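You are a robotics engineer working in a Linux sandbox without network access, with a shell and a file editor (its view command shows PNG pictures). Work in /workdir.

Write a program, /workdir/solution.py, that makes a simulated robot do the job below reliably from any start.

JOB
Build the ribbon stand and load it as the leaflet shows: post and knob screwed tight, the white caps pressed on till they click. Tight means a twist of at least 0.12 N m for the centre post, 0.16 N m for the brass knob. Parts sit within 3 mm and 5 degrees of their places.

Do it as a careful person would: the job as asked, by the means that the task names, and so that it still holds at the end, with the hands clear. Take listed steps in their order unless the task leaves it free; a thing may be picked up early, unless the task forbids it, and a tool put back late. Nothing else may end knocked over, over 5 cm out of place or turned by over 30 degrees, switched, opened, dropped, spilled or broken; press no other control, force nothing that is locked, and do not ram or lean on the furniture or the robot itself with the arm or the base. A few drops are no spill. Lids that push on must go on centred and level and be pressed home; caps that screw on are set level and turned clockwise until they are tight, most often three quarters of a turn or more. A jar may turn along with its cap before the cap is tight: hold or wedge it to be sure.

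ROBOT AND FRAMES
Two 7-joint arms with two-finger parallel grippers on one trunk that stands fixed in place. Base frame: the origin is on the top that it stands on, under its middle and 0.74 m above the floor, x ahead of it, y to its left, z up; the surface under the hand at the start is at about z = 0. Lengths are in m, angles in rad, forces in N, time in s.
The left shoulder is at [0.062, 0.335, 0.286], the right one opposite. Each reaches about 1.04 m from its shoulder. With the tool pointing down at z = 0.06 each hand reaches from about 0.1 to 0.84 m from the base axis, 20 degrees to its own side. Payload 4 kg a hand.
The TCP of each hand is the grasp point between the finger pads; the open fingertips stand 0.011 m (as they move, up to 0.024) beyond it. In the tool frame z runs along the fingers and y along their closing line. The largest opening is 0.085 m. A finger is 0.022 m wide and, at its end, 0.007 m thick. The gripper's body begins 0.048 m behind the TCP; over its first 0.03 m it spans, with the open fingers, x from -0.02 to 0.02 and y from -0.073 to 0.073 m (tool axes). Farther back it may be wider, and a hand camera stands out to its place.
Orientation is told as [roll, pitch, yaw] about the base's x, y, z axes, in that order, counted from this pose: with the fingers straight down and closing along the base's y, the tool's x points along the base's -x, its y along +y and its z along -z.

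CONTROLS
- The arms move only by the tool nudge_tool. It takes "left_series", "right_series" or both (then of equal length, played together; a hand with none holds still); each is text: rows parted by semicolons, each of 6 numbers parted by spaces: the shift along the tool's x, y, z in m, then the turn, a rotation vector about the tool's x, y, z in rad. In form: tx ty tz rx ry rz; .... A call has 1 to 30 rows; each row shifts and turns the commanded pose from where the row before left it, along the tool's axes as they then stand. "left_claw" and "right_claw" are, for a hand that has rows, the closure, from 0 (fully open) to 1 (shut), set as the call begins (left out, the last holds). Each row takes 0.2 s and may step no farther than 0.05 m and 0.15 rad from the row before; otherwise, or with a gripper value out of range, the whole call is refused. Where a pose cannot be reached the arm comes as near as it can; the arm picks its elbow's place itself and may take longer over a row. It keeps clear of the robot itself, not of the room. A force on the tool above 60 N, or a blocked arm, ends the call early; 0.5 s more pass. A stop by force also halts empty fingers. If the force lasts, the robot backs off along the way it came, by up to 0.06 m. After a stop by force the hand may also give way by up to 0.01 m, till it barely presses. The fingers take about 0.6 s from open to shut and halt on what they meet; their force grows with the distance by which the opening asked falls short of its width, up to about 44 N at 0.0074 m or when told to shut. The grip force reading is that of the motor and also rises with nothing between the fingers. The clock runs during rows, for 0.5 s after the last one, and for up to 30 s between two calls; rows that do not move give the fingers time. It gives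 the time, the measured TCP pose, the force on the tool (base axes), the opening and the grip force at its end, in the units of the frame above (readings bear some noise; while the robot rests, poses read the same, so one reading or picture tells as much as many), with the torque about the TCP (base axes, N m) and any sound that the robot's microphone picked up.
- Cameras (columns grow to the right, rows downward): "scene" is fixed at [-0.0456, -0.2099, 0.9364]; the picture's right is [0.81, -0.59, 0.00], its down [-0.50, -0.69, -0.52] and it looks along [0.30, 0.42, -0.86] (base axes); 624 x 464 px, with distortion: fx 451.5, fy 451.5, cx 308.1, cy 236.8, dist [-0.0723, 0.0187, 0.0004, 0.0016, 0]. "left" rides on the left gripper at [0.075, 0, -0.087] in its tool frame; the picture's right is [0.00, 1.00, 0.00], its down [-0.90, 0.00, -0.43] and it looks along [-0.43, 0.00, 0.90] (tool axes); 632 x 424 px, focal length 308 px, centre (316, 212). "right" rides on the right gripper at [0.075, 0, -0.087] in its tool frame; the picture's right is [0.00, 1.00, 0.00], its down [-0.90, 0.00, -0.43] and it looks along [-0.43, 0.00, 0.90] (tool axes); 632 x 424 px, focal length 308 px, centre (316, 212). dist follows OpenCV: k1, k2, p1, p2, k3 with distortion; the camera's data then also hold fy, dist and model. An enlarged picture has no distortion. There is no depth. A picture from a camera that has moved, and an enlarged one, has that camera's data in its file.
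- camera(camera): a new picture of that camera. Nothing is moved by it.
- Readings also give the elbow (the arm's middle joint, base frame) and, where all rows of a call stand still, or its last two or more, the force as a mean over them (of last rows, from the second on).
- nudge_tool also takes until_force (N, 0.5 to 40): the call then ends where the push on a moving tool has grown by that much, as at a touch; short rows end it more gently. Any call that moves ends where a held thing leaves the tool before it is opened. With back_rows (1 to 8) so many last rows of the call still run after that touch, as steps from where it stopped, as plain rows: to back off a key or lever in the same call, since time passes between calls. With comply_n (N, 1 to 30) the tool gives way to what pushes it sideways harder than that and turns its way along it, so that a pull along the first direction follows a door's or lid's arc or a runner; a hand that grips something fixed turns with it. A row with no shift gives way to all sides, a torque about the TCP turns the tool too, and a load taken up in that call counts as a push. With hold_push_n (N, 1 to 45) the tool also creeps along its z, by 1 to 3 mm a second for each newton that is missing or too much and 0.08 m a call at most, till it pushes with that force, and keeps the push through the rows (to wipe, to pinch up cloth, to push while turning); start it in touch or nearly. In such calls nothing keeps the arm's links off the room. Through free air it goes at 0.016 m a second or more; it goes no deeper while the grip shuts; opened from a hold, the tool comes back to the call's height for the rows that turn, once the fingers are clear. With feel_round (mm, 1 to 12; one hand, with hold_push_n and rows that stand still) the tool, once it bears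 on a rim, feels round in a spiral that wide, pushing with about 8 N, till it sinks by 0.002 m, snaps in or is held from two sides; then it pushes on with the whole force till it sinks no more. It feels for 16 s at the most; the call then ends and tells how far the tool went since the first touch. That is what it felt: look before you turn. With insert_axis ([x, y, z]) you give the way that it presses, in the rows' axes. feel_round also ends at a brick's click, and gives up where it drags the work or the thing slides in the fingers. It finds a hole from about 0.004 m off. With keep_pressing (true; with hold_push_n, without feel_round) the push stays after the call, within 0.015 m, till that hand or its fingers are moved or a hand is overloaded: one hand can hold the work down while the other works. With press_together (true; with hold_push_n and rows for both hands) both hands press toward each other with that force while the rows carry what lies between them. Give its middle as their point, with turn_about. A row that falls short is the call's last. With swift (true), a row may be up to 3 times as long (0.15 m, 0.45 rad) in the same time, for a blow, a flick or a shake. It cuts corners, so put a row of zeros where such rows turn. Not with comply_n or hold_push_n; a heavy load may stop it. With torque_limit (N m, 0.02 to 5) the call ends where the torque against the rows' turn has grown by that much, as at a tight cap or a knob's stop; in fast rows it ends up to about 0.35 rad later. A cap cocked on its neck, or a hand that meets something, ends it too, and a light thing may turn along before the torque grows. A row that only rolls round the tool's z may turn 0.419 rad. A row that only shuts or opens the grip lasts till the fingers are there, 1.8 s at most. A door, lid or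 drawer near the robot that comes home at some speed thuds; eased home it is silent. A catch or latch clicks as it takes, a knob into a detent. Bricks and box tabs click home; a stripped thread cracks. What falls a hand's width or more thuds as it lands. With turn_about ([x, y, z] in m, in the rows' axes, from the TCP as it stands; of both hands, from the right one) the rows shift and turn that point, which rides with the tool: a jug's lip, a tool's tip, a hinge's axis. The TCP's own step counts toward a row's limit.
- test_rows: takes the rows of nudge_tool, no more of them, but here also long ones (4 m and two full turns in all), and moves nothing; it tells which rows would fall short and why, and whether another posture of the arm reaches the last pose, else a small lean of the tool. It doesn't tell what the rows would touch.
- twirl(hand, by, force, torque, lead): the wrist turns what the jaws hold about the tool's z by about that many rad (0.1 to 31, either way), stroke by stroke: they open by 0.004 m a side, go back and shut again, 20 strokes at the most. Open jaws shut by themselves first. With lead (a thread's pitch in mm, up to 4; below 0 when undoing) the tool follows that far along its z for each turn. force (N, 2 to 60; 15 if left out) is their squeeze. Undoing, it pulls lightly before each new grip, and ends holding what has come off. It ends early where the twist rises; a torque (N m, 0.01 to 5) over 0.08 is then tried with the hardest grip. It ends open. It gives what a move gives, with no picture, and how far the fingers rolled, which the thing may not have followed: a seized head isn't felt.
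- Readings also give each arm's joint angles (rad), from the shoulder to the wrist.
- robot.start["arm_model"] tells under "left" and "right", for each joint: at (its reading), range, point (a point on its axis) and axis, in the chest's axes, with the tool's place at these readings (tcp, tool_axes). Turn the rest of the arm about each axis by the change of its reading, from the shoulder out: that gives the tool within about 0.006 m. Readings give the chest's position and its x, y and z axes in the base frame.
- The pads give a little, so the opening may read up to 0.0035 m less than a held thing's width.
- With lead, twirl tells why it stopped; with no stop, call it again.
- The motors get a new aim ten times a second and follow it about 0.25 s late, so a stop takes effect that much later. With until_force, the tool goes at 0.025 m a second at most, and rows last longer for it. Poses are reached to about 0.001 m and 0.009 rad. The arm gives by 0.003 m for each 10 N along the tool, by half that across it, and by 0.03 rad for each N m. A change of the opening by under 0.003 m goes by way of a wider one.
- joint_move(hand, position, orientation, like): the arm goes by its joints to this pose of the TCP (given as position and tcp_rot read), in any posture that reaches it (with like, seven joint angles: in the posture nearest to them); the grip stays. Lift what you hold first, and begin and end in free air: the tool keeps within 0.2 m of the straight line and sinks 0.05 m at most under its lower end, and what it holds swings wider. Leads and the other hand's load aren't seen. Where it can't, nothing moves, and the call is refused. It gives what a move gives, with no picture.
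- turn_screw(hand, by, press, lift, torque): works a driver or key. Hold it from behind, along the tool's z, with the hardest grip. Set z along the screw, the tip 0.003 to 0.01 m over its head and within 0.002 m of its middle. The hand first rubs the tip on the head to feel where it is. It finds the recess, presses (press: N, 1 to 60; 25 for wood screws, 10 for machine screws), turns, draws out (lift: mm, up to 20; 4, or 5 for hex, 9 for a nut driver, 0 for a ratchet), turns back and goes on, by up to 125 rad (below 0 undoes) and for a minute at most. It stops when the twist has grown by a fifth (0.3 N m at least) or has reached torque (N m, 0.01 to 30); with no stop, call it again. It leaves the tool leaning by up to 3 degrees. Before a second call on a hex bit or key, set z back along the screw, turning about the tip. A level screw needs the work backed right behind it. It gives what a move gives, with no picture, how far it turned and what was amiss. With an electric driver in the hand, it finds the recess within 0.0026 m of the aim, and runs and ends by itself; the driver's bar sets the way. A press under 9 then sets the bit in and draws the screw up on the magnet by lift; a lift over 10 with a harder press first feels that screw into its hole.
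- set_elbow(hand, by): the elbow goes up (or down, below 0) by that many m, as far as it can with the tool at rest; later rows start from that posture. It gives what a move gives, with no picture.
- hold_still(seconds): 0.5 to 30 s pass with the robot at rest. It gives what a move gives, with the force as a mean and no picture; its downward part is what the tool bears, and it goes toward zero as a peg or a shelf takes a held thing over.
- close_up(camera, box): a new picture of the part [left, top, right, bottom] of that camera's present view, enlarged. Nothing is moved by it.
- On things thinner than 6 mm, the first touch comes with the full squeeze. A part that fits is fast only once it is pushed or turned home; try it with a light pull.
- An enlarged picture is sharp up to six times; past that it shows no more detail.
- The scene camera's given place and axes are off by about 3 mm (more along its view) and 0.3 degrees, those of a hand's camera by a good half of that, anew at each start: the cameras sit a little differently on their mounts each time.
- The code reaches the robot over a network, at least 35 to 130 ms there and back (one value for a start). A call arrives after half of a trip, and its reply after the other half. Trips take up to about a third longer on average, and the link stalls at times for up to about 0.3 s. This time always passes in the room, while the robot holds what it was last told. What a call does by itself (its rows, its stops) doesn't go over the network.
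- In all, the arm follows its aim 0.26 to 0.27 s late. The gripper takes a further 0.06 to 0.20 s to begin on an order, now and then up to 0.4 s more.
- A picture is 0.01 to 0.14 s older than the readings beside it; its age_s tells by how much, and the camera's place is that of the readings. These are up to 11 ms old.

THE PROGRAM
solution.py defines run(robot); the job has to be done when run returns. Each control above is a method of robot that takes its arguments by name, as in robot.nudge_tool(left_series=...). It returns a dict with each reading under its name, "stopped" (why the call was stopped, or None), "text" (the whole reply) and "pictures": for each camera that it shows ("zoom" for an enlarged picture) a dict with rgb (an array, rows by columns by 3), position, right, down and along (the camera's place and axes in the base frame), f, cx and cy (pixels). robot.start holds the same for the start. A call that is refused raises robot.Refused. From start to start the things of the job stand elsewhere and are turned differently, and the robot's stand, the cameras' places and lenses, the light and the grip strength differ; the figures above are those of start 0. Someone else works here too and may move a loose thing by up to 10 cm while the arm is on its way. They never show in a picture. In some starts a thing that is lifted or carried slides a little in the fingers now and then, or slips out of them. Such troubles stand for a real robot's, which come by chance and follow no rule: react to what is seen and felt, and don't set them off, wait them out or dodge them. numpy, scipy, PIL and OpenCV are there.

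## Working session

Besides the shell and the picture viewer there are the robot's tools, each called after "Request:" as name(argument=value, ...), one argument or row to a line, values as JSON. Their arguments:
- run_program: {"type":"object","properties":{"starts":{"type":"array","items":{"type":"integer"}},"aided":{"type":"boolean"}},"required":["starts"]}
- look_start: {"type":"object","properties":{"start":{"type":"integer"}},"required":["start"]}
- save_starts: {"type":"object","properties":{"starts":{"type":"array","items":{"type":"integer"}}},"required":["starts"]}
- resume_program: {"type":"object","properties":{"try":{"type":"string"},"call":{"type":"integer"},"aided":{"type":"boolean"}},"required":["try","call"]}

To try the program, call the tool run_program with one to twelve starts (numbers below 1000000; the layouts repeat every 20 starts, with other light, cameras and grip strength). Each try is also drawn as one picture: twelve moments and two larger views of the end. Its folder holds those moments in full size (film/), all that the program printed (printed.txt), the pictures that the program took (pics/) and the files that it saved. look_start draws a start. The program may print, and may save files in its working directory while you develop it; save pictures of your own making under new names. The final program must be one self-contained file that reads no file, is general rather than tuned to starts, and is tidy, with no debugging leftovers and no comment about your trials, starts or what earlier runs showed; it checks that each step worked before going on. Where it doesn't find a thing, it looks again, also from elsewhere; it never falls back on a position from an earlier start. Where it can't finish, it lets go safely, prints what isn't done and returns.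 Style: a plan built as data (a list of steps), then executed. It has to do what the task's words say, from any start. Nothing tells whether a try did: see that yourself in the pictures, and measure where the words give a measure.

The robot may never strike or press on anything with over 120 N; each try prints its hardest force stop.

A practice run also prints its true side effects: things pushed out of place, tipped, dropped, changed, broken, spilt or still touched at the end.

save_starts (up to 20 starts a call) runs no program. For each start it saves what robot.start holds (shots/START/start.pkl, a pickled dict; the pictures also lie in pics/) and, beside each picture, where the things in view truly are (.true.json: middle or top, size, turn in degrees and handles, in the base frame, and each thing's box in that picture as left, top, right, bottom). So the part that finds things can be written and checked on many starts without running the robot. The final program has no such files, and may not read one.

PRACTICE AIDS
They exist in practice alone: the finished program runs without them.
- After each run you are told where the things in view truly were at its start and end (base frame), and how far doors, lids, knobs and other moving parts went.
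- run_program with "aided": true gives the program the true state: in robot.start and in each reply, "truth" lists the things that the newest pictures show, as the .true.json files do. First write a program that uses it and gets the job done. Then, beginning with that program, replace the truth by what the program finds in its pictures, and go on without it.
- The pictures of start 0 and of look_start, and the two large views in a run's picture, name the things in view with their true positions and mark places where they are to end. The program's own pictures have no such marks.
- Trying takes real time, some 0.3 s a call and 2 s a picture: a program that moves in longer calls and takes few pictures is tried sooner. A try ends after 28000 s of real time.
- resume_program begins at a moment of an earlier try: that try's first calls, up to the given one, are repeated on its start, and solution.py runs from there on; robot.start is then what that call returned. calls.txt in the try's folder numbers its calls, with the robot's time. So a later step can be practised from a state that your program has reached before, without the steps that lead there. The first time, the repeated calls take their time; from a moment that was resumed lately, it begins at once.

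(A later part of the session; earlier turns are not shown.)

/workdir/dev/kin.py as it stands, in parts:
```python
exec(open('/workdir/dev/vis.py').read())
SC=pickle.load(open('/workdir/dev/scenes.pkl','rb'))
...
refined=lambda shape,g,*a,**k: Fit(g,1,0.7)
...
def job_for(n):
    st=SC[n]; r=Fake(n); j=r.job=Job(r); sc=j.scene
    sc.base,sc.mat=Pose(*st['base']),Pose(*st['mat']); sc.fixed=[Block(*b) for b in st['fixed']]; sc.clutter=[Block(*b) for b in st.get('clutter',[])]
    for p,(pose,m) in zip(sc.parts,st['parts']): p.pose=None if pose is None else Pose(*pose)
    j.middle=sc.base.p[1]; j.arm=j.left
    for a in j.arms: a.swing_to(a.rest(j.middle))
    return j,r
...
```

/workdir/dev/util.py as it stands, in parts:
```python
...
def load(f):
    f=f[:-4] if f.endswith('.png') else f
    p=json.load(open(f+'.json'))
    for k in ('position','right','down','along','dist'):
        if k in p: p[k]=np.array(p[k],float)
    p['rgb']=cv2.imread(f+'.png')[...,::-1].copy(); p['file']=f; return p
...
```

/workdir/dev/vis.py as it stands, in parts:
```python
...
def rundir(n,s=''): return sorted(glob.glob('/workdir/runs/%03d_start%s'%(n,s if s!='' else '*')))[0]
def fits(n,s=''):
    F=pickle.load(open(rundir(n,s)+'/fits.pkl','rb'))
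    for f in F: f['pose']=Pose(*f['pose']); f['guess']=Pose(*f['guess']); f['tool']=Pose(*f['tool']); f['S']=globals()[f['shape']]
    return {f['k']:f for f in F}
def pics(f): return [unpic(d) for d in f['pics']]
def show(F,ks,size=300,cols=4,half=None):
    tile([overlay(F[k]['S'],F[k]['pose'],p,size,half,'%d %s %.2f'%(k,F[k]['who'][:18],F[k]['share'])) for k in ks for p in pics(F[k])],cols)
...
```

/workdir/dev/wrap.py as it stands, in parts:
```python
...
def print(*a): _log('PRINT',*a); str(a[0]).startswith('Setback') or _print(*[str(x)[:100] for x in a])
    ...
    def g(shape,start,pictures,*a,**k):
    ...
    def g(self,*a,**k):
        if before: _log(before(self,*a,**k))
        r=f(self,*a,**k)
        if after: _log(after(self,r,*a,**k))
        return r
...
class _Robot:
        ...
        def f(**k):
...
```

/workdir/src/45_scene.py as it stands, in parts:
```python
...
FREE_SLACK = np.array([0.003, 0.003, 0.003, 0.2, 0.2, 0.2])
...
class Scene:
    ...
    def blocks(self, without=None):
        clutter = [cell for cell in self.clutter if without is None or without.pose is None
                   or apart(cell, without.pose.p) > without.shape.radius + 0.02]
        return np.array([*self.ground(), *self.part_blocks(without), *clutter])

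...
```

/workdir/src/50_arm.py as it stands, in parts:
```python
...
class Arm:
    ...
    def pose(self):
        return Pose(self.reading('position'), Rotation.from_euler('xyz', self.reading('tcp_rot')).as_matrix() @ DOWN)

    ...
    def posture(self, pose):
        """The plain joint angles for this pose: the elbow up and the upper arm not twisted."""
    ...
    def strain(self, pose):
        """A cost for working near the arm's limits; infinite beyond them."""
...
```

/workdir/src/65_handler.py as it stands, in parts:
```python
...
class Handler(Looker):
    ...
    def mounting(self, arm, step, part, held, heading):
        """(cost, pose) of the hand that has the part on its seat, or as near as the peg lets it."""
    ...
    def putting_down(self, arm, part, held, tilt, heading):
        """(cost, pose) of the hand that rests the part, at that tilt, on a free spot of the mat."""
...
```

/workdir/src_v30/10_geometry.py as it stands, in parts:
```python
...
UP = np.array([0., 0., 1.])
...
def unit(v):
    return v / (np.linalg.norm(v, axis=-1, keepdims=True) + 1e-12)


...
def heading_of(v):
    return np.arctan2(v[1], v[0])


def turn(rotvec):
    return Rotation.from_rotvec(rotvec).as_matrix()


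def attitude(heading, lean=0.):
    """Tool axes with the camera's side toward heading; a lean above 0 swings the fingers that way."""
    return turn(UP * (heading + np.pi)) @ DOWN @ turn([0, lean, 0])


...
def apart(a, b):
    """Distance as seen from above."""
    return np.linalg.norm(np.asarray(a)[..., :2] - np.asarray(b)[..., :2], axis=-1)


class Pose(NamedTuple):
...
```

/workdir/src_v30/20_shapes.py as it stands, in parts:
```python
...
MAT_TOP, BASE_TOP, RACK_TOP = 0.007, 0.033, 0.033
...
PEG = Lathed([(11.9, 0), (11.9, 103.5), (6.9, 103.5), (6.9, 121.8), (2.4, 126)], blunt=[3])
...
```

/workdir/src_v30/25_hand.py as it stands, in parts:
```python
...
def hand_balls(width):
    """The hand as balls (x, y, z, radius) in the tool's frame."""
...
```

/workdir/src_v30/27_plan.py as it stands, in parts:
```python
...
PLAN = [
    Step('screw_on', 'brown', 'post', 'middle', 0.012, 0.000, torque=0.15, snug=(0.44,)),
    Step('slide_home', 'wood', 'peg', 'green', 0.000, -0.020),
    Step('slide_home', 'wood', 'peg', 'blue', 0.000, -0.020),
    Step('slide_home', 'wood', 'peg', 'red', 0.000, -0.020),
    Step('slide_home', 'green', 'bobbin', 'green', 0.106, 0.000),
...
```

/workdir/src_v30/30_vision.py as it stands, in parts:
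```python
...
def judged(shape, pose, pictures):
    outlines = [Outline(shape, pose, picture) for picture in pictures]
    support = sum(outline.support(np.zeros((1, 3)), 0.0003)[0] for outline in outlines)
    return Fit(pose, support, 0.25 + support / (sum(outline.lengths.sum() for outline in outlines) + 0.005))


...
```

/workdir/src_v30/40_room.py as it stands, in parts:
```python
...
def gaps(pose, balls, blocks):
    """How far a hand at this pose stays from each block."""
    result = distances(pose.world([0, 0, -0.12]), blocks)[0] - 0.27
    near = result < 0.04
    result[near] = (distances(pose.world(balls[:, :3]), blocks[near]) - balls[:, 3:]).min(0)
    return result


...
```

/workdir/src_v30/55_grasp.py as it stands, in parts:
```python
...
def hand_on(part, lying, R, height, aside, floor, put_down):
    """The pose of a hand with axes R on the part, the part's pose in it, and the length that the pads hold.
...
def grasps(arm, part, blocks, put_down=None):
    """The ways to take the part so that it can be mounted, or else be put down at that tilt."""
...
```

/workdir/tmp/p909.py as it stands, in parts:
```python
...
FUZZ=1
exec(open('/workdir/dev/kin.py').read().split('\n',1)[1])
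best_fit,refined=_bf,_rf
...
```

Request:
run_program(
  starts=[61,66,74,78,69,63],
  aided=true,
)

```text
start 61: the program ran to its end; ended at 1377 s after 469 calls; force stops 0; side effects: none; picture: runs/045_start61/film.png
truly, at the start (base frame, m): stand peg middle [0.42, 0.57, 0.076], turned -90.0 degrees; stand peg middle [0.42, 0.52, 0.076], turned -90.0 degrees; stand peg middle [0.42, 0.47, 0.076], turned -90.0 degrees; ribbon spool middle [0.393, 0.098, 0.02], turned -153.0 degrees; ribbon spool middle [0.2, -0.071, 0.02], turned -30.0 degrees; ribbon spool middle [0.406, -0.016, 0.02], turned 40.0 degrees; tape roll middle [0.443, -0.194, 0.013], turned 119.0 degrees; tape roll middle [0.175, 0.293, 0.017], turned -33.0 degrees; tape roll middle [0.563, -0.073, 0.013], turned -113.0 degrees; twine bobbin middle [0.158, 0.014, 0.013], turned 32.0 degrees; twine bobbin middle [0.285, -0.001, 0.02], turned 100.0 degrees; top plate middle [0.289, 0.532, 0.027], turned -80.0 degrees; centre post middle [0.42, 0.415, 0.066], turned -90.0 degrees; peg cap middle [0.111, 0.482, 0.01], turned -160.0 degrees; peg cap middle [0.296, 0.075, 0.017], turned -169.0 degrees; peg cap middle [0.548, 0.52, 0.01], turned -111.0 degrees
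truly, at the end (base frame, m): stand peg middle [0.421, 0.57, 0.076], turned -90.0 degrees; stand peg middle [0.287, 0.201, 0.076], turned -121.0 degrees; stand peg middle [0.262, 0.278, 0.039], turned -142.0 degrees; ribbon spool middle [0.393, 0.098, 0.02], turned -153.0 degrees; ribbon spool middle [0.2, -0.071, 0.02], turned -30.0 degrees; ribbon spool middle [0.406, -0.016, 0.02], turned 40.0 degrees; tape roll middle [0.443, -0.194, 0.013], turned 119.0 degrees; tape roll middle [0.175, 0.293, 0.017], turned -33.0 degrees; tape roll middle [0.563, -0.073, 0.013], turned -113.0 degrees; twine bobbin middle [0.091, 0.087, 0.013], turned -115.0 degrees; twine bobbin middle [0.158, 0.014, 0.013], turned 32.0 degrees; twine bobbin middle [0.285, -0.001, 0.02], turned 100.0 degrees; top plate middle [0.289, 0.532, 0.027], turned -80.0 degrees; centre post middle [0.315, 0.25, 0.086], turned -95.0 degrees; peg cap middle [0.111, 0.482, 0.01], turned -160.0 degrees; peg cap middle [0.296, 0.075, 0.017], turned -169.0 degrees

start 66: the program ran to its end; ended at 821 s after 314 calls; force stops 0; side effects: none; picture: runs/045_start66/film.png
truly, at the start (base frame, m): stand peg middle [0.42, 0.57, 0.076], turned -90.0 degrees; stand peg middle [0.42, 0.52, 0.076], turned -90.0 degrees; stand peg middle [0.42, 0.47, 0.076], turned -90.0 degrees; ribbon spool middle [0.396, 0.019, 0.02], turned -118.0 degrees; ribbon spool middle [0.354, -0.154, 0.017], turned 26.0 degrees; tape roll middle [0.473, -0.128, 0.018], turned -100.0 degrees; tape roll middle [0.237, -0.093, 0.02], turned 160.0 degrees; tape roll middle [0.562, 0.003, 0.013], turned -128.0 degrees; twine bobbin middle [0.377, 0.103, 0.02], turned 51.0 degrees; twine bobbin middle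 [0.351, -0.074, 0.02], turned -33.0 degrees; twine bobbin middle [0.255, 0.09, 0.02], turned 142.0 degrees; top plate middle [0.289, 0.532, 0.027], turned -80.0 degrees; centre post middle [0.42, 0.415, 0.066], turned -90.0 degrees; peg cap middle [0.439, 0.156, 0.017], turned -88.0 degrees; peg cap middle [0.13, 0.405, 0.01], turned 169.0 degrees; peg cap middle [0.311, 0.679, 0.01], turned 6.0 degrees
truly, at the end (base frame, m): stand peg middle [0.42, 0.569, 0.076], turned -90.0 degrees; stand peg middle [0.287, 0.202, 0.076], turned -148.0 degrees; stand peg middle [0.373, 0.377, 0.07], turned -78.0 degrees; ribbon spool middle [0.396, 0.019, 0.02], turned -118.0 degrees; ribbon spool middle [0.354, -0.154, 0.017], turned 26.0 degrees; ribbon spool middle [0.151, 0.132, 0.013], turned 163.0 degrees; tape roll middle [0.473, -0.128, 0.018], turned -100.0 degrees; tape roll middle [0.237, -0.093, 0.02], turned 160.0 degrees; tape roll middle [0.562, 0.003, 0.013], turned -128.0 degrees; twine bobbin middle [0.377, 0.103, 0.02], turned 51.0 degrees; twine bobbin middle [0.351, -0.074, 0.02], turned -33.0 degrees; twine bobbin middle [0.255, 0.09, 0.02], turned 142.0 degrees; top plate middle [0.289, 0.532, 0.027], turned -80.0 degrees; centre post middle [0.315, 0.25, 0.086], turned -102.0 degrees; peg cap middle [0.439, 0.156, 0.017], turned -88.0 degrees; peg cap middle [0.13, 0.405, 0.01], turned 169.0 degrees

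start 74: the program ran to its end; ended at 729 s after 271 calls; force stops 0; side effects: none; picture: runs/045_start74/film.png
truly, at the start (base frame, m): stand peg middle [0.42, 0.57, 0.076], turned -90.0 degrees; stand peg middle [0.42, 0.52, 0.076], turned -90.0 degrees; stand peg middle [0.42, 0.47, 0.076], turned -90.0 degrees; ribbon spool middle [0.577, -0.139, 0.013], turned 79.0 degrees; ribbon spool middle [0.44, 0.112, 0.02], turned 104.0 degrees; ribbon spool middle [0.228, 0.075, 0.02], turned -95.0 degrees; tape roll middle [0.235, -0.116, 0.02], turned -29.0 degrees; tape roll middle [0.305, -0.007, 0.02], turned -117.0 degrees; tape roll middle [0.223, -0.037, 0.02], turned 148.0 degrees; twine bobbin middle [0.18, 0.18, 0.017], turned -16.0 degrees; twine bobbin middle [0.122, -0.01, 0.013], turned 161.0 degrees; twine bobbin middle [0.538, 0.003, 0.013], turned -126.0 degrees; top plate middle [0.289, 0.532, 0.027], turned -80.0 degrees; centre post middle [0.42, 0.415, 0.066], turned -90.0 degrees; peg cap middle [0.269, 0.414, 0.017], turned -15.0 degrees; peg cap middle [0.138, 0.379, 0.01], turned -54.0 degrees
truly, at the end (base frame, m): stand peg middle [0.42, 0.57, 0.076], turned -90.0 degrees; stand peg middle [0.287, 0.201, 0.076], turned -150.0 degrees; stand peg middle [0.36, 0.349, 0.07], turned -90.0 degrees; ribbon spool middle [0.577, -0.139, 0.013], turned 79.0 degrees; ribbon spool middle [0.44, 0.112, 0.02], turned 104.0 degrees; ribbon spool middle [0.228, 0.075, 0.02], turned -95.0 degrees; tape roll middle [0.235, -0.116, 0.02], turned -29.0 degrees; tape roll middle [0.305, -0.007, 0.02], turned -117.0 degrees; tape roll middle [0.223, -0.037, 0.02], turned 148.0 degrees; twine bobbin middle [0.18, 0.18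, 0.017], turned -16.0 degrees; twine bobbin middle [0.122, -0.01, 0.013], turned 161.0 degrees; twine bobbin middle [0.538, 0.003, 0.013], turned -126.0 degrees; top plate middle [0.289, 0.532, 0.027], turned -80.0 degrees; centre post middle [0.315, 0.25, 0.086], turned -100.0 degrees; peg cap middle [0.269, 0.414, 0.017], turned -15.0 degrees; peg cap middle [0.138, 0.379, 0.01], turned -54.0 degrees

start 78: the program ran to its end; ended at 616 s after 266 calls; force stops 0; side effects: none; picture: runs/045_start78/film.png
truly, at the start (base frame, m): stand peg middle [0.42, 0.57, 0.076], turned -90.0 degrees; stand peg middle [0.42, 0.52, 0.076], turned -90.0 degrees; stand peg middle [0.42, 0.47, 0.076], turned -90.0 degrees; ribbon spool middle [0.259, -0.006, 0.02], turned 119.0 degrees; ribbon spool middle [0.433, -0.179, 0.013], turned 77.0 degrees; ribbon spool middle [0.378, 0.105, 0.02], turned -87.0 degrees; tape roll middle [0.454, 0.306, 0.02], turned -14.0 degrees; twine bobbin middle [0.146, 0.163, 0.013], turned 159.0 degrees; twine bobbin middle [0.334, -0.116, 0.02], turned -67.0 degrees; top plate middle [0.289, 0.532, 0.027], turned -80.0 degrees; centre post middle [0.42, 0.415, 0.066], turned -90.0 degrees; peg cap middle [0.447, 0.224, 0.017], turned 43.0 degrees; peg cap middle [0.128, 0.269, 0.01], turned 96.0 degrees; peg cap middle [0.444, 0.672, 0.01], turned 8.0 degrees; brass knob middle [0.301, 0.648, 0.012], turned 49.0 degrees; peg block middle [0.42, 0.492, 0.02], turned -90.0 degrees
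truly, at the end (base frame, m): stand peg middle [0.42, 0.57, 0.076], turned -90.0 degrees; stand peg middle [0.42, 0.52, 0.076], turned -90.0 degrees; stand peg middle [0.287, 0.202, 0.076], turned -120.0 degrees; ribbon spool middle [0.259, -0.006, 0.02], turned 119.0 degrees; ribbon spool middle [0.433, -0.179, 0.013], turned 77.0 degrees; ribbon spool middle [0.378, 0.105, 0.02], turned -87.0 degrees; tape roll middle [0.152, -0.094, 0.013], turned -122.0 degrees; tape roll middle [0.056, 0.108, 0.013], turned -135.0 degrees; tape roll middle [0.454, 0.306, 0.02], turned -14.0 degrees; twine bobbin middle [0.135, 0.074, 0.013], turned -80.0 degrees; twine bobbin middle [0.146, 0.163, 0.013], turned 159.0 degrees; twine bobbin middle [0.334, -0.116, 0.02], turned -67.0 degrees; top plate middle [0.289, 0.532, 0.027], turned -80.0 degrees; centre post middle [0.315, 0.25, 0.086], turned 157.0 degrees; peg cap middle [0.447, 0.224, 0.017], turned 43.0 degrees; peg cap middle [0.128, 0.269, 0.01], turned 96.0 degrees

start 69: the program ran to its end; ended at 1058 s after 343 calls; force stops 0; side effects: none; picture: runs/045_start69/film.png
truly, at the start (base frame, m): stand peg middle [0.42, 0.47, 0.076], turned -90.0 degrees; stand peg middle [0.42, 0.42, 0.076], turned -90.0 degrees; stand peg middle [0.42, 0.37, 0.076], turned -90.0 degrees; ribbon spool middle [0.33, -0.092, 0.02], turned -90.0 degrees; ribbon spool middle [0.443, -0.177, 0.02], turned -139.0 degrees; ribbon spool middle [0.452, 0.171, 0.02], turned -90.0 degrees; tape roll middle [0.216, -0.018, 0.02], turned -99.0 degrees; tape roll middle [0.33, -0.008, 0.02], turned -90.0 degrees; tape roll middle [0.458, -0.273, 0.013], turned -150.0 degrees; twine bobbin middle [0.35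, -0.173, 0.02], turned 13.0 degrees; twine bobbin middle [0.438, -0.038, 0.02], turned -46.0 degrees; top plate middle [0.289, 0.432, 0.027], turned -80.0 degrees; centre post middle [0.42, 0.315, 0.066], turned -90.0 degrees; peg cap middle [0.177, 0.066, 0.01], turned 87.0 degrees; peg cap middle [0.529, 0.39, 0.01], turned -54.0 degrees; brass knob middle [0.135, 0.422, 0.012], turned 165.0 degrees
truly, at the end (base frame, m): stand peg middle [0.42, 0.47, 0.076], turned -90.0 degrees; stand peg middle [0.287, 0.102, 0.076], turned -121.0 degrees; stand peg middle [0.335, 0.2, 0.096], turned -72.0 degrees; ribbon spool middle [0.33, -0.092, 0.02], turned -90.0 degrees; ribbon spool middle [0.443, -0.177, 0.02], turned -139.0 degrees; ribbon spool middle [0.452, 0.171, 0.02], turned -90.0 degrees; tape roll middle [0.216, -0.018, 0.02], turned -99.0 degrees; tape roll middle [0.33, -0.008, 0.02], turned -90.0 degrees; tape roll middle [0.458, -0.273, 0.013], turned -150.0 degrees; twine bobbin middle [0.095, -0.173, 0.013], turned 123.0 degrees; twine bobbin middle [0.35, -0.173, 0.02], turned 13.0 degrees; twine bobbin middle [0.438, -0.038, 0.02], turned -46.0 degrees; top plate middle [0.289, 0.432, 0.027], turned -80.0 degrees; centre post middle [0.315, 0.15, 0.086], turned -90.0 degrees; peg cap middle [0.177, 0.066, 0.01], turned 87.0 degrees; peg cap middle [0.529, 0.39, 0.01], turned -54.0 degrees

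start 63: the program ran to its end; ended at 629 s after 273 calls; force stops 0; side effects: none; picture: runs/045_start63/film.png
truly, at the start (base frame, m): stand peg middle [0.42, 0.27, 0.076], turned -90.0 degrees; stand peg middle [0.42, 0.22, 0.076], turned -90.0 degrees; stand peg middle [0.42, 0.17, 0.076], turned -90.0 degrees; ribbon spool middle [0.405, -0.423, 0.02], turned -23.0 degrees; ribbon spool middle [0.431, -0.22, 0.02], turned -31.0 degrees; tape roll middle [0.178, -0.034, 0.017], turned -174.0 degrees; tape roll middle [0.316, -0.303, 0.02], turned -35.0 degrees; twine bobbin middle [0.437, -0.326, 0.02], turned -174.0 degrees; twine bobbin middle [0.345, -0.197, 0.02], turned -65.0 degrees; twine bobbin middle [0.588, -0.299, 0.013], turned 100.0 degrees; top plate middle [0.289, 0.232, 0.027], turned -80.0 degrees; centre post middle [0.42, 0.115, 0.066], turned -90.0 degrees; peg cap middle [0.318, 0.081, 0.017], turned 2.0 degrees; peg cap middle [0.53, 0.248, 0.01], turned -103.0 degrees; peg cap middle [0.368, 0.363, 0.01], turned -114.0 degrees; peg block middle [0.42, 0.192, 0.02], turned -90.0 degrees
truly, at the end (base frame, m): stand peg middle [0.42, 0.27, 0.076], turned -90.0 degrees; stand peg middle [0.287, -0.099, 0.076], turned -90.0 degrees; stand peg middle [0.325, -0.023, 0.096], turned -97.0 degrees; ribbon spool middle [0.254, -0.495, 0.013], turned -21.0 degrees; ribbon spool middle [0.405, -0.423, 0.02], turned -23.0 degrees; ribbon spool middle [0.431, -0.22, 0.02], turned -31.0 degrees; tape roll middle [0.137, -0.145, 0.013], turned 127.0 degrees; tape roll middle [0.178, -0.034, 0.017], turned -174.0 degrees; tape roll middle [0.316, -0.303, 0.02], turned -35.0 degrees; twine bobbin middle [0.437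, -0.326, 0.02], turned -174.0 degrees; twine bobbin middle [0.345, -0.197, 0.02], turned -65.0 degrees; twine bobbin middle [0.588, -0.299, 0.013], turned 100.0 degrees; top plate middle [0.289, 0.232, 0.027], turned -80.0 degrees; centre post middle [0.315, -0.05, 0.086], turned -90.0 degrees; peg cap middle [0.318, 0.081, 0.017], turned 2.0 degrees; peg cap middle [0.53, 0.248, 0.01], turned -103.0 degrees
```

```bash
cd /workdir; for d in runs/045*; do echo $d; grep "DROP\|PRINT\|===\|END\| grasp" $d/log.txt | cut -c1-130; done
```

```text
runs/045_start61
  82  187.6 === ('screw_on', 'brown', 'post', 'middle', 0.012, 0.0, 0.15, (0.44,))  cpu 29 real 183
  90  210.7  grasp left cost 0.06 [0.4209 0.4148 0.0849] h-1.14 l0.00 held [0.     0.     0.0194] slant -0.00 put None
  98  225.4 DROP 0.6491295801197186
 102  230.8 PRINT Setback: the brown post slipped out of the fingers.
 165  448.9  grasp left cost 0.01 [0.3532 0.308  0.1048] h0.50 l0.00 held [ 0.     -0.      0.0194] slant -0.00 put None
 214  642.6 === ('slide_home', 'wood', 'peg', 'green', 0.0, -0.02, 0.0, ())  cpu 145 real 811
 222  665.6  grasp left cost 0.13 [0.4212 0.4697 0.1109] h1.74 l0.00 held [-0.0001 -0.      0.0341] slant 0.01 put None
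 230  681.6 DROP 0.84937099505844
 236  691.5 PRINT Setback: the wood peg slipped out of the fingers.
 316  950.2 PRINT no grasp
 379 1188.0 PRINT no grasp
 394 1229.8 PRINT no grasp
 419 1295.2  grasp left cost 4.96 [0.3076 0.2085 0.0598] h-1.44 l-0.79 held [-0.0161  0.0029  0.0461] slant 0.79 put None
 428 1317.2 PRINT Setback: the fingers did not close squarely on the wood peg.
 443 1338.3  grasp left cost 0.07 [0.4208 0.5203 0.1109] h-1.00 l0.00 held [0.0001 0.     0.0341] slant -0.00 put None
 469 1376.7 END cpu 448 real 1747 mem 253
runs/045_start63
  81  190.6 === ('screw_on', 'brown', 'post', 'middle', 0.012, 0.0, 0.15, (0.44,))  cpu 28 real 189
  88  200.4  grasp left cost 0.00 [0.4203 0.1148 0.0846] h-1.42 l0.00 held [ 0.     -0.      0.0194] slant -0.00 put None
  96  212.2 DROP 0.4547089748472826
 100  217.4 PRINT Setback: the brown post slipped out of the fingers.
 116  235.9  grasp left cost 0.00 [0.3736 0.0407 0.0786] h-0.39 l0.00 held [0.     0.     0.0194] slant -0.00 put None
 163  418.5 === ('slide_home', 'wood', 'peg', 'green', 0.0, -0.02, 0.0, ())  cpu 39 real 582
 169  425.2  grasp left cost 0.06 [0.4204 0.1699 0.1106] h-1.88 l0.00 held [-0.      0.      0.0341] slant 0.00 put None
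 177  441.0 DROP 0.7175278238245812
 182  448.8 PRINT Setback: the wood peg slipped out of the fingers.
 221  546.7  grasp left cost 2.71 [0.2049 0.2203 0.0338] h-1.54 l-0.79 held [-0.0047 -0.      0.0364] slant 0.72 put None
 229  570.9 PRINT Setback: the fingers did not close squarely on the wood peg.
 243  587.9  grasp left cost 0.01 [0.4202 0.2198 0.1106] h-1.58 l0.00 held [0.     0.     0.0341] slant -0.00 put None
 273  628.9 END cpu 102 real 849 mem 246
runs/045_start66
  86  203.0 === ('screw_on', 'brown', 'post', 'middle', 0.012, 0.0, 0.15, (0.44,))  cpu 29 real 201
  94  216.2  grasp left cost 0.02 [0.4199 0.4141 0.0847] h-0.85 l0.00 held [0.     0.     0.0194] slant -0.00 put None
 103  229.8 DROP 0.21049436135805272
 107  234.7 PRINT Setback: the brown post slipped out of the fingers.
 123  251.5  grasp left cost 0.01 [0.3979 0.3782 0.0788] h-0.44 l0.00 held [ 0.     -0.      0.0194] slant -0.00 put None
 133  281.6 PRINT Setback: the brown post slipped out of the fingers.
 170  377.3  grasp left cost 0.01 [0.3271 0.26   0.1049] h-0.89 l0.00 held [0.     0.     0.0194] slant -0.01 put None
 219  589.3 === ('slide_home', 'wood', 'peg', 'green', 0.0, -0.02, 0.0, ())  cpu 124 real 795
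 227  612.7  grasp left cost 0.13 [0.4201 0.4683 0.1107] h1.81 l0.00 held [-0.0003  0.      0.0341] slant 0.01 put None
 235  628.5 DROP 0.34448703555563476
 239  634.1 PRINT Setback: the wood peg slipped out of the fingers.
 269  715.9 PRINT no grasp
 269  715.9 PRINT Setback: the hands cannot get at the wood peg.
 282  773.0  grasp left cost 0.13 [0.4202 0.5176 0.111 ] h1.85 l0.00 held [-0.0001  0.      0.0341] slant 0.01 put None
 314  820.4 END cpu 192 real 1110 mem 250
runs/045_start69
  81  173.9 === ('screw_on', 'brown', 'post', 'middle', 0.012, 0.0, 0.15, (0.44,))  cpu 30 real 178
  89  196.6  grasp left cost 0.11 [0.4205 0.3147 0.0848] h1.50 l0.00 held [0.     0.     0.0194] slant -0.00 put None
  97  210.9 DROP 0.279768053713754
 101  216.3 PRINT Setback: the brown post slipped out of the fingers.
 117  234.7  grasp left cost 0.06 [0.3915 0.2673 0.0783] h1.19 l0.00 held [ 0.     -0.      0.0194] slant 0.00 put None
 165  428.1 === ('slide_home', 'wood', 'peg', 'green', 0.0, -0.02, 0.0, ())  cpu 41 real 600
 173  450.5  grasp left cost 0.11 [0.4202 0.3698 0.1106] h1.50 l0.00 held [-0.     -0.      0.0341] slant 0.00 put None
 181  465.9 DROP 0.634792112651466
 187  477.3 PRINT Setback: the wood peg slipped out of the fingers.
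 305  977.0 PRINT no grasp
 305  977.0 PRINT Setback: the hands cannot get at the wood peg.
 316 1014.9  grasp left cost 0.08 [0.4203 0.4199 0.1104] h-1.09 l0.00 held [-0.      0.      0.0341] slant 0.00 put None
 343 1057.8 END cpu 396 real 1488 mem 255
runs/045_start74
  82  189.4 === ('screw_on', 'brown', 'post', 'middle', 0.012, 0.0, 0.15, (0.44,))  cpu 31 real 198
  91  203.7  grasp left cost 0.08 [0.4204 0.4142 0.085 ] h1.64 l0.00 held [-0.     -0.      0.0194] slant 0.00 put None
  99  217.2 DROP 0.603555588459286
 103  222.7 PRINT Setback: the brown post slipped out of the fingers.
 132  296.4  grasp left cost 0.07 [0.3584 0.3151 0.1051] h-1.53 l0.00 held [ 0.     -0.      0.0194] slant -0.00 put None
 181  503.1 === ('slide_home', 'wood', 'peg', 'green', 0.0, -0.02, 0.0, ())  cpu 85 real 732
 189  526.5  grasp left cost 0.12 [0.4205 0.4691 0.111 ] h1.76 l0.00 held [-0.0001  0.      0.0341] slant 0.00 put None
 197  541.7 DROP 0.4516885377958254
 202  548.2 PRINT Setback: the wood peg slipped out of the fingers.
 232  634.8 PRINT no grasp
 232  634.8 PRINT Setback: the hands cannot get at the wood peg.
 245  688.6  grasp left cost 0.13 [0.4206 0.5191 0.111 ] h1.92 l0.00 held [-0.      0.      0.0341] slant 0.00 put None
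 271  729.3 END cpu 155 real 1041 mem 257
runs/045_start78
  86  198.8 === ('screw_on', 'brown', 'post', 'middle', 0.012, 0.0, 0.15, (0.44,))  cpu 29 real 198
  92  207.0  grasp left cost 0.04 [0.4197 0.4145 0.085 ] h-1.12 l0.00 held [0.     0.     0.0194] slant -0.00 put None
 100  219.4 DROP 0.55173518076923
 104  224.5 PRINT Setback: the brown post slipped out of the fingers.
 120  241.9  grasp left cost 6.13 [0.3252 0.4486 0.0337] h1.38 l-0.79 held [-0.0131 -0.0003  0.0357] slant 0.80 put 0.0
 149  293.6  grasp left cost 0.01 [ 0.409  -0.0278  0.079 ] h0.36 l0.00 held [0.     0.     0.0194] slant -0.00 put None
 199  476.4 === ('slide_home', 'wood', 'peg', 'green', 0.0, -0.02, 0.0, ())  cpu 41 real 634
 207  499.4  grasp left cost 0.12 [0.4195 0.4695 0.1106] h1.82 l0.00 held [ 0.     -0.      0.0341] slant -0.00 put None
 215  514.7 DROP 0.2671473945343131
 219  519.5 PRINT Setback: the wood peg slipped out of the fingers.
 239  557.5  grasp left cost 0.07 [0.3829 0.3967 0.1042] h1.68 l0.00 held [0.     0.     0.0341] slant -0.00 put None
 266  616.1 END cpu 81 real 803 mem 251
```

```bash
cd /workdir && for n in 61 63 66 69 74; do d=runs/045_start$n; echo $d; awk '/peg slipped/{f=1} f&&/inspect ->|PRINT| grasp/' $d/log.txt | cut -c1-110 | awk '!/clarity 0\.[0-4]/' | head -14; done; cat dev/vis.py
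```

```text
runs/045_start61
 236  691.5 PRINT Setback: the wood peg slipped out of the fingers.
 306  918.5    inspect -> [0.2628 0.2817 0.0276] ax[-0.607  0.769  0.203] clarity 0.58
 316  950.2    inspect -> [0.28   0.259  0.0377] ax[ 0.612 -0.791 -0.012] clarity 0.91
 316  950.2 PRINT no grasp
 357 1079.2    inspect -> [0.5188 0.2905 0.0085] ax[0.12  0.983 0.135] clarity 0.59
 369 1145.8    inspect -> [0.4552 0.4739 0.0509] ax[ 0.005 -1.    -0.03 ] clarity 0.63
 379 1188.0    inspect -> [0.2616 0.2779 0.039 ] ax[-0.609  0.793 -0.003] clarity 1.16
 379 1188.0 PRINT no grasp
 394 1229.8    inspect -> [0.2748 0.2605 0.0394] ax[ 0.614 -0.79   0.004] clarity 0.99
 394 1229.8 PRINT no grasp
 419 1295.2    inspect -> [0.2864 0.2458 0.0386] ax[ 0.611 -0.792 -0.002] clarity 0.75
 419 1295.2  grasp left cost 4.96 [0.3076 0.2085 0.0598] h-1.44 l-0.79 held [-0.0161  0.0029  0.0461] slant 0.
 428 1317.2 PRINT Setback: the fingers did not close squarely on the wood peg.
 443 1338.3    inspect -> [0.4208 0.5202 0.0768] ax[-0.     0.004  1.   ] clarity 1.02
runs/045_start63
 182  448.8 PRINT Setback: the wood peg slipped out of the fingers.
 211  516.3    inspect -> [0.5148 0.0491 0.0063] ax[-0.033 -0.999 -0.01 ] clarity 0.57
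 221  546.7    inspect -> [0.2041 0.2493 0.0115] ax[ 0.029 -0.997  0.066] clarity 0.86
 221  546.7  grasp left cost 2.71 [0.2049 0.2203 0.0338] h-1.54 l-0.79 held [-0.0047 -0.      0.0364] slant 0.
 229  570.9 PRINT Setback: the fingers did not close squarely on the wood peg.
 243  587.9    inspect -> [0.4202 0.2198 0.0765] ax[0.    0.001 1.   ] clarity 1.13
 243  587.9  grasp left cost 0.01 [0.4202 0.2198 0.1106] h-1.58 l0.00 held [0.     0.     0.0341] slant -0.00 
 273  628.9    inspect -> [ 0.2868 -0.0985  0.0758] ax[-0.001 -0.     1.   ] clarity 1.19
runs/045_start66
 239  634.1 PRINT Setback: the wood peg slipped out of the fingers.
 269  715.9    inspect -> [0.4586 0.4497 0.0073] ax[0.004 1.    0.013] clarity 0.72
 269  715.9 PRINT no grasp
 269  715.9 PRINT Setback: the hands cannot get at the wood peg.
 282  773.0    inspect -> [0.4203 0.5175 0.0769] ax[-0.002  0.008  1.   ] clarity 0.95
 282  773.0  grasp left cost 0.13 [0.4202 0.5176 0.111 ] h1.85 l0.00 held [-0.0001  0.      0.0341] slant 0.01
 314  820.4    inspect -> [0.2865 0.201  0.0769] ax[ 0.003 -0.003  1.   ] clarity 1.15
runs/045_start69
 187  477.3 PRINT Setback: the wood peg slipped out of the fingers.
 210  525.0    inspect -> [0.5332 0.1102 0.017 ] ax[-0.015  0.999 -0.033] clarity 0.53
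 236  639.2    inspect -> [0.4622 0.4031 0.0479] ax[ 0.001 -1.     0.011] clarity 0.62
 249  712.7    inspect -> [0.4569 0.3642 0.0202] ax[-0.001 -1.    -0.007] clarity 0.62
 285  904.3    inspect -> [0.201  0.2541 0.0039] ax[-0.001  1.    -0.003] clarity 0.69
 305  977.0    inspect -> [0.4589 0.2997 0.0066] ax[-0.002  1.     0.002] clarity 0.82
 305  977.0 PRINT no grasp
 305  977.0 PRINT Setback: the hands cannot get at the wood peg.
 316 1014.9    inspect -> [0.4203 0.4199 0.0763] ax[ 0.001 -0.001  1.   ] clarity 1.09
 316 1014.9  grasp left cost 0.08 [0.4203 0.4199 0.1104] h-1.09 l0.00 held [-0.      0.      0.0341] slant 0.0
 343 1057.8    inspect -> [0.2872 0.1017 0.0766] ax[-0.005 -0.001  1.   ] clarity 1.07
runs/045_start74
 202  548.2 PRINT Setback: the wood peg slipped out of the fingers.
 232  634.8    inspect -> [0.4588 0.3995 0.0068] ax[-0.001  1.    -0.017] clarity 0.76
 232  634.8 PRINT no grasp
 232  634.8 PRINT Setback: the hands cannot get at the wood peg.
 245  688.6    inspect -> [0.4206 0.519  0.0769] ax[-0.001  0.003  1.   ] clarity 1.02
 245  688.6  grasp left cost 0.13 [0.4206 0.5191 0.111 ] h1.92 l0.00 held [-0.      0.      0.0341] slant 0.00
 271  729.3    inspect -> [0.2874 0.2006 0.0764] ax[-0.002  0.003  1.   ] clarity 1.17
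import sys,pickle,glob,time
exec(''.join(open(f).read() for f in sorted(glob.glob('/workdir/src/*.py'))))
sys.path.insert(0,'/workdir/dev')
from util import tile
def rotvec_of(m): return Rotation.from_matrix(m).as_rotvec()
Pose.lean=property(lambda s:np.arctan2(s.R[2,0],-s.R[2,2]))
def survey(f):
    D=pickle.load(open(f,'rb')); L={s:Lens(np.full(3,150,np.float32)) for s in('left','right')}
    P=[Picture(d['pic'],L[d['side']],[Pose(d['p'],d['R']).world(b) for b in finger_blocks(0.085)]) for d in D]
    for l in L.values(): l.balance([p for p in P if p.lens is l])
    T=list({(t['name'],tuple(t['centre'])):t for d in D for t in d['truth']}.values())
    return P,T
def overlay(shape,pose,pic,size=200,half=None,text=''):
    o=Outline(shape,pose,pic); c=pic.pixels(pose.p); half=(half or 1.3*np.linalg.norm(o.points,axis=1).max())*o.scale; k=size/2/half
    M=np.array([[k,0,size/2-k*c[0]],[0,k,size/2-k*c[1]]]); im=cv2.warpAffine(pic.rgb,M,(size,size),flags=cv2.INTER_CUBIC)
    for q,l in zip(o.pixels*k+M[:,2],o.lengths):
        x,y=np.round(q).astype(int)
        if l>0 and 0<=x<size and 0<=y<size: im[y:y+1+(size>250),x:x+1+(size>250)]=(0,255,0)
    cv2.putText(im,text,(2,11),0,0.38,(255,255,0),1); return im
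np.set_printoptions(precision=4,suppress=True,linewidth=180)
def unpic(d):
    p=Picture.__new__(Picture); p.rgb=cv2.imdecode(d['rgb'],-1); p.clear=cv2.imdecode(d['clear'],-1); p.f=d['f']; p.centre=d['centre']; p.given=Pose(*d['given']); p.lens=Lens(d['grey'],Pose(*d['error'])); return p
def rundir(n,s=''): return sorted(glob.glob('/workdir/runs/%03d_start%s'%(n,s if s!='' else '*')))[0]
def fits(n,s=''):
    F=pickle.load(open(rundir(n,s)+'/fits.pkl','rb'))
    for f in F: f['pose']=Pose(*f['pose']); f['guess']=Pose(*f['guess']); f['tool']=Pose(*f['tool']); f['S']=globals()[f['shape']]
    return {f['k']:f for f in F}
def pics(f): return [unpic(d) for d in f['pics']]
def show(F,ks,size=300,cols=4,half=None):
    tile([overlay(F[k]['S'],F[k]['pose'],p,size,half,'%d %s %.2f'%(k,F[k]['who'][:18],F[k]['share'])) for k in ks for p in pics(F[k])],cols)
def scene_of(n,s='',i=0):
    S=pickle.load(open(rundir(n,s)+'/states.pkl','rb')); st=S[sorted(S)[i]]
    sc=Scene([np.array([0.062,0.335,0.286]),np.array([0.062,-0.335,0.286])]); sc.base,sc.mat=Pose(*st['base']),Pose(*st['mat']); sc.fixed=[Block(*b) for b in st['fixed']]; sc.clutter=[Block(*b) for b in st.get('clutter',[])]
    for p,(pose,m) in zip(sc.parts,st['parts']): p.pose,p.mounted=(None if pose is None else Pose(*pose)),m
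    return sc
```

```bash
cd /workdir && cp -r src src_v31a && cat > tmp/t1.py <<'E'
exec(open('/workdir/dev/vis.py').read())
F=fits(45,61)
ks=[k for k,f in F.items() if f['shape']=='PEG' and f['who'].startswith('inspect') and apart(f['pose'].p,(0.27,0.27))<0.04 and f['share']>0.36][::2]
true=Pose(np.array([0.2616,0.2779,0.039]),turn(np.cross(UP,unit(np.array([-0.609,0.793,0])))*np.pi/2))
for k in ks:
    P=pics(F[k]); f=judged(PEG,F[k]['pose'],P); t=refined(PEG,true,P,FREE_SLACK,0.001)
    print(k,len(P),f.pose.p,f.pose.R[:,2],'%.2f %.2f'%f[1:],'true',t.pose.p,'%.2f %.2f'%t[1:])
show(F,ks,260,6)
_bf,_rf=best_fit,refined
FUZZ=1
exec(open('/workdir/dev/kin.py').read().split('\n',1)[1])
S=pickle.load(open(rundir(45,61)+'/states.pkl','rb')); SC[1]=S[sorted(S)[1]]
j,r=job_for(1); part=j.scene.parts[1]; part.pose=true; step=PLAN[1]
for arm in j.arms:
  for tilt in (None,0.,np.pi/2,-np.pi/2):
    G=grasps(arm,part,j.blocks(arm,part),tilt)
    print(arm.side,tilt,[(round(float(g.cost),2),round(float(g.pose.lean),2),round(float((j.mounting(arm,step,part,g.held,g.pose.heading) if tilt is None else j.putting_down(arm,part,g.held,tilt,g.pose.heading))[0]),2)) for g in G[:3]])
  B=j.blocks(arm,part)
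  for flip,lean in product((0,np.pi),(0,0.785,-0.785)):
    R=attitude(heading_of(true.R[:,2])+flip,lean); pose,held,hold=hand_on(part,true,R,0.08,0,BASE_TOP,None); g=gaps(pose,hand_balls(0.023),B)
    print('  ',round(flip),lean,'hold',hold,'strain',arm.strain(pose),arm.posture(pose).round(1),'gap %.4f'%g.min(),B[g.argmin()][:4])
E
time python tmp/t1.py; cat dev/util.py | head -12
```

```text
69 2 [0.2617 0.2804 0.0291] [-0.5832  0.7944  0.1697] 0.13 0.48 true [0.2604 0.2773 0.038 ] 0.06 0.36
71 3 [0.2683 0.2754 0.0243] [-0.6055  0.7902 -0.0945] 0.16 0.44 true [0.2604 0.2773 0.038 ] 0.06 0.32
73 3 [0.2679 0.2759 0.0256] [-0.6062  0.7914 -0.0794] 0.17 0.45 true [0.2604 0.2773 0.038 ] 0.06 0.32
76 4 [0.2628 0.2817 0.0276] [-0.6066  0.7686  0.2035] 0.14 0.37 true [0.2605 0.2773 0.0381] 0.08 0.32
78 2 [0.28   0.259  0.0377] [ 0.6119 -0.7908 -0.0119] 0.21 0.59 true [0.26   0.278  0.0372] 0.07 0.37
103 2 [0.2616 0.2779 0.039 ] [-0.6089  0.7932 -0.0028] 0.29 0.75 true [0.2616 0.2779 0.039 ] 0.29 0.75
105 2 [0.2748 0.2605 0.0394] [ 0.6137 -0.7895  0.0037] 0.20 0.64 true [0.261  0.2783 0.0393] 0.24 0.75
107 2 [0.2868 0.2453 0.0381] [ 0.611  -0.7915 -0.012 ] 0.13 0.46 true [0.2617 0.2779 0.0386] 0.23 0.71
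109 3 [0.2895 0.2419 0.0385] [ 0.6111 -0.7915 -0.0015] 0.19 0.47 true [0.2617 0.2778 0.0386] 0.32 0.72
112 4 [0.287  0.245  0.0386] [ 0.6109 -0.7917 -0.0015] 0.26 0.47 true [0.2616 0.278  0.0387] 0.44 0.71
left None []
left 0.0 []
left 1.5707963267948966 [(1.46, -0.2, inf), (2.4, -0.2, inf), (2.48, -0.35, inf)]
left -1.5707963267948966 [(2.61, 0.2, inf), (3.37, 0.35, inf)]
   0 0 hold 0.022 strain inf [ 0.2  0.4  0.   2.6  0.   0.1 -2.4] gap 0.0022 [0.3152 0.2501 0.033  0.0895]
   0 0.785 hold 0.008 strain inf [ 0.6  0.8  0.   2.   0.3  1.1 -3. ] gap -0.0167 [0.3158 0.25   0.138  0.0109]
   0 -0.785 hold 0.008 strain inf [-1.2  1.   0.   2.8 -1.8  0.6  1. ] gap 0.0021 [0.3152 0.2501 0.033  0.0895]
   3 0 hold 0.022 strain inf [0.2 0.4 0.  2.6 0.  0.1 0.7] gap 0.0022 [0.3152 0.2501 0.033  0.0895]
   3 0.785 hold 0.008 strain inf [-1.2  1.   0.   2.8 -1.8  0.6 -2.1] gap 0.0021 [0.3152 0.2501 0.033  0.0895]
   3 -0.785 hold 0.008 strain 2.705821734680003e-07 [0.6 0.8 0.  2.  0.3 1.1 0.1] gap -0.0167 [0.3158 0.25   0.138  0.0109]
right None []
right 0.0 []
right 1.5707963267948966 [(1.48, 0.0, inf), (1.52, -0.2, inf), (1.69, 0.2, inf)]
right -1.5707963267948966 [(1.08, 0.0, inf), (1.62, 0.2, inf), (2.05, 0.0, inf)]
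   0 0 hold 0.022 strain 0.016202606145812575 [ 1.3  1.   0.   1.  -0.   1.1  1. ] gap 0.0022 [0.3152 0.2501 0.033  0.0895]
   0 0.785 hold 0.008 strain 0.039104123494024576 [ 0.9  1.   0.   1.5 -1.1  0.8  2.2] gap -0.0167 [0.3158 0.25   0.138  0.0109]
   0 -0.785 hold 0.008 strain inf [1.5 1.6 0.  0.  0.6 2.1 0.9] gap -0.0950 [0.1658 0.45   2.     0.05  ]
   3 0 hold 0.022 strain 0.05483958043073102 [ 1.3  1.   0.   1.  -0.   1.1 -2.2] gap 0.0022 [0.3152 0.2501 0.033  0.0895]
   3 0.785 hold 0.008 strain inf [ 1.5  1.6  0.   0.   0.6  2.1 -2.3] gap -0.0950 [0.1658 0.45   2.     0.05  ]
   3 -0.785 hold 0.008 strain 0.0015285562354109517 [ 0.9  1.   0.   1.5 -1.1  0.8 -1. ] gap -0.0167 [0.3158 0.25   0.138  0.0109]
import json, numpy as np, cv2, glob
def load(f):
    f=f[:-4] if f.endswith('.png') else f
    p=json.load(open(f+'.json'))
    for k in ('position','right','down','along','dist'):
        if k in p: p[k]=np.array(p[k],float)
    p['rgb']=cv2.imread(f+'.png')[...,::-1].copy(); p['file']=f; return p
def proj(p,X):
    d=np.asarray(X)-p['position']; x=d@p['right']/(d@p['along']); y=d@p['down']/(d@p['along'])
    if 'dist' in p:
        k1,k2,p1,p2,k3=p['dist']; r2=x*x+y*y; s=1+k1*r2+k2*r2*r2
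        x,y=x*s+2*p1*x*y+p2*(r2+2*x*x), y*s+p1*(r2+2*y*y)+2*p2*x*y
real	0m3.462s
user	0m3.258s
sys	0m0.317s
```

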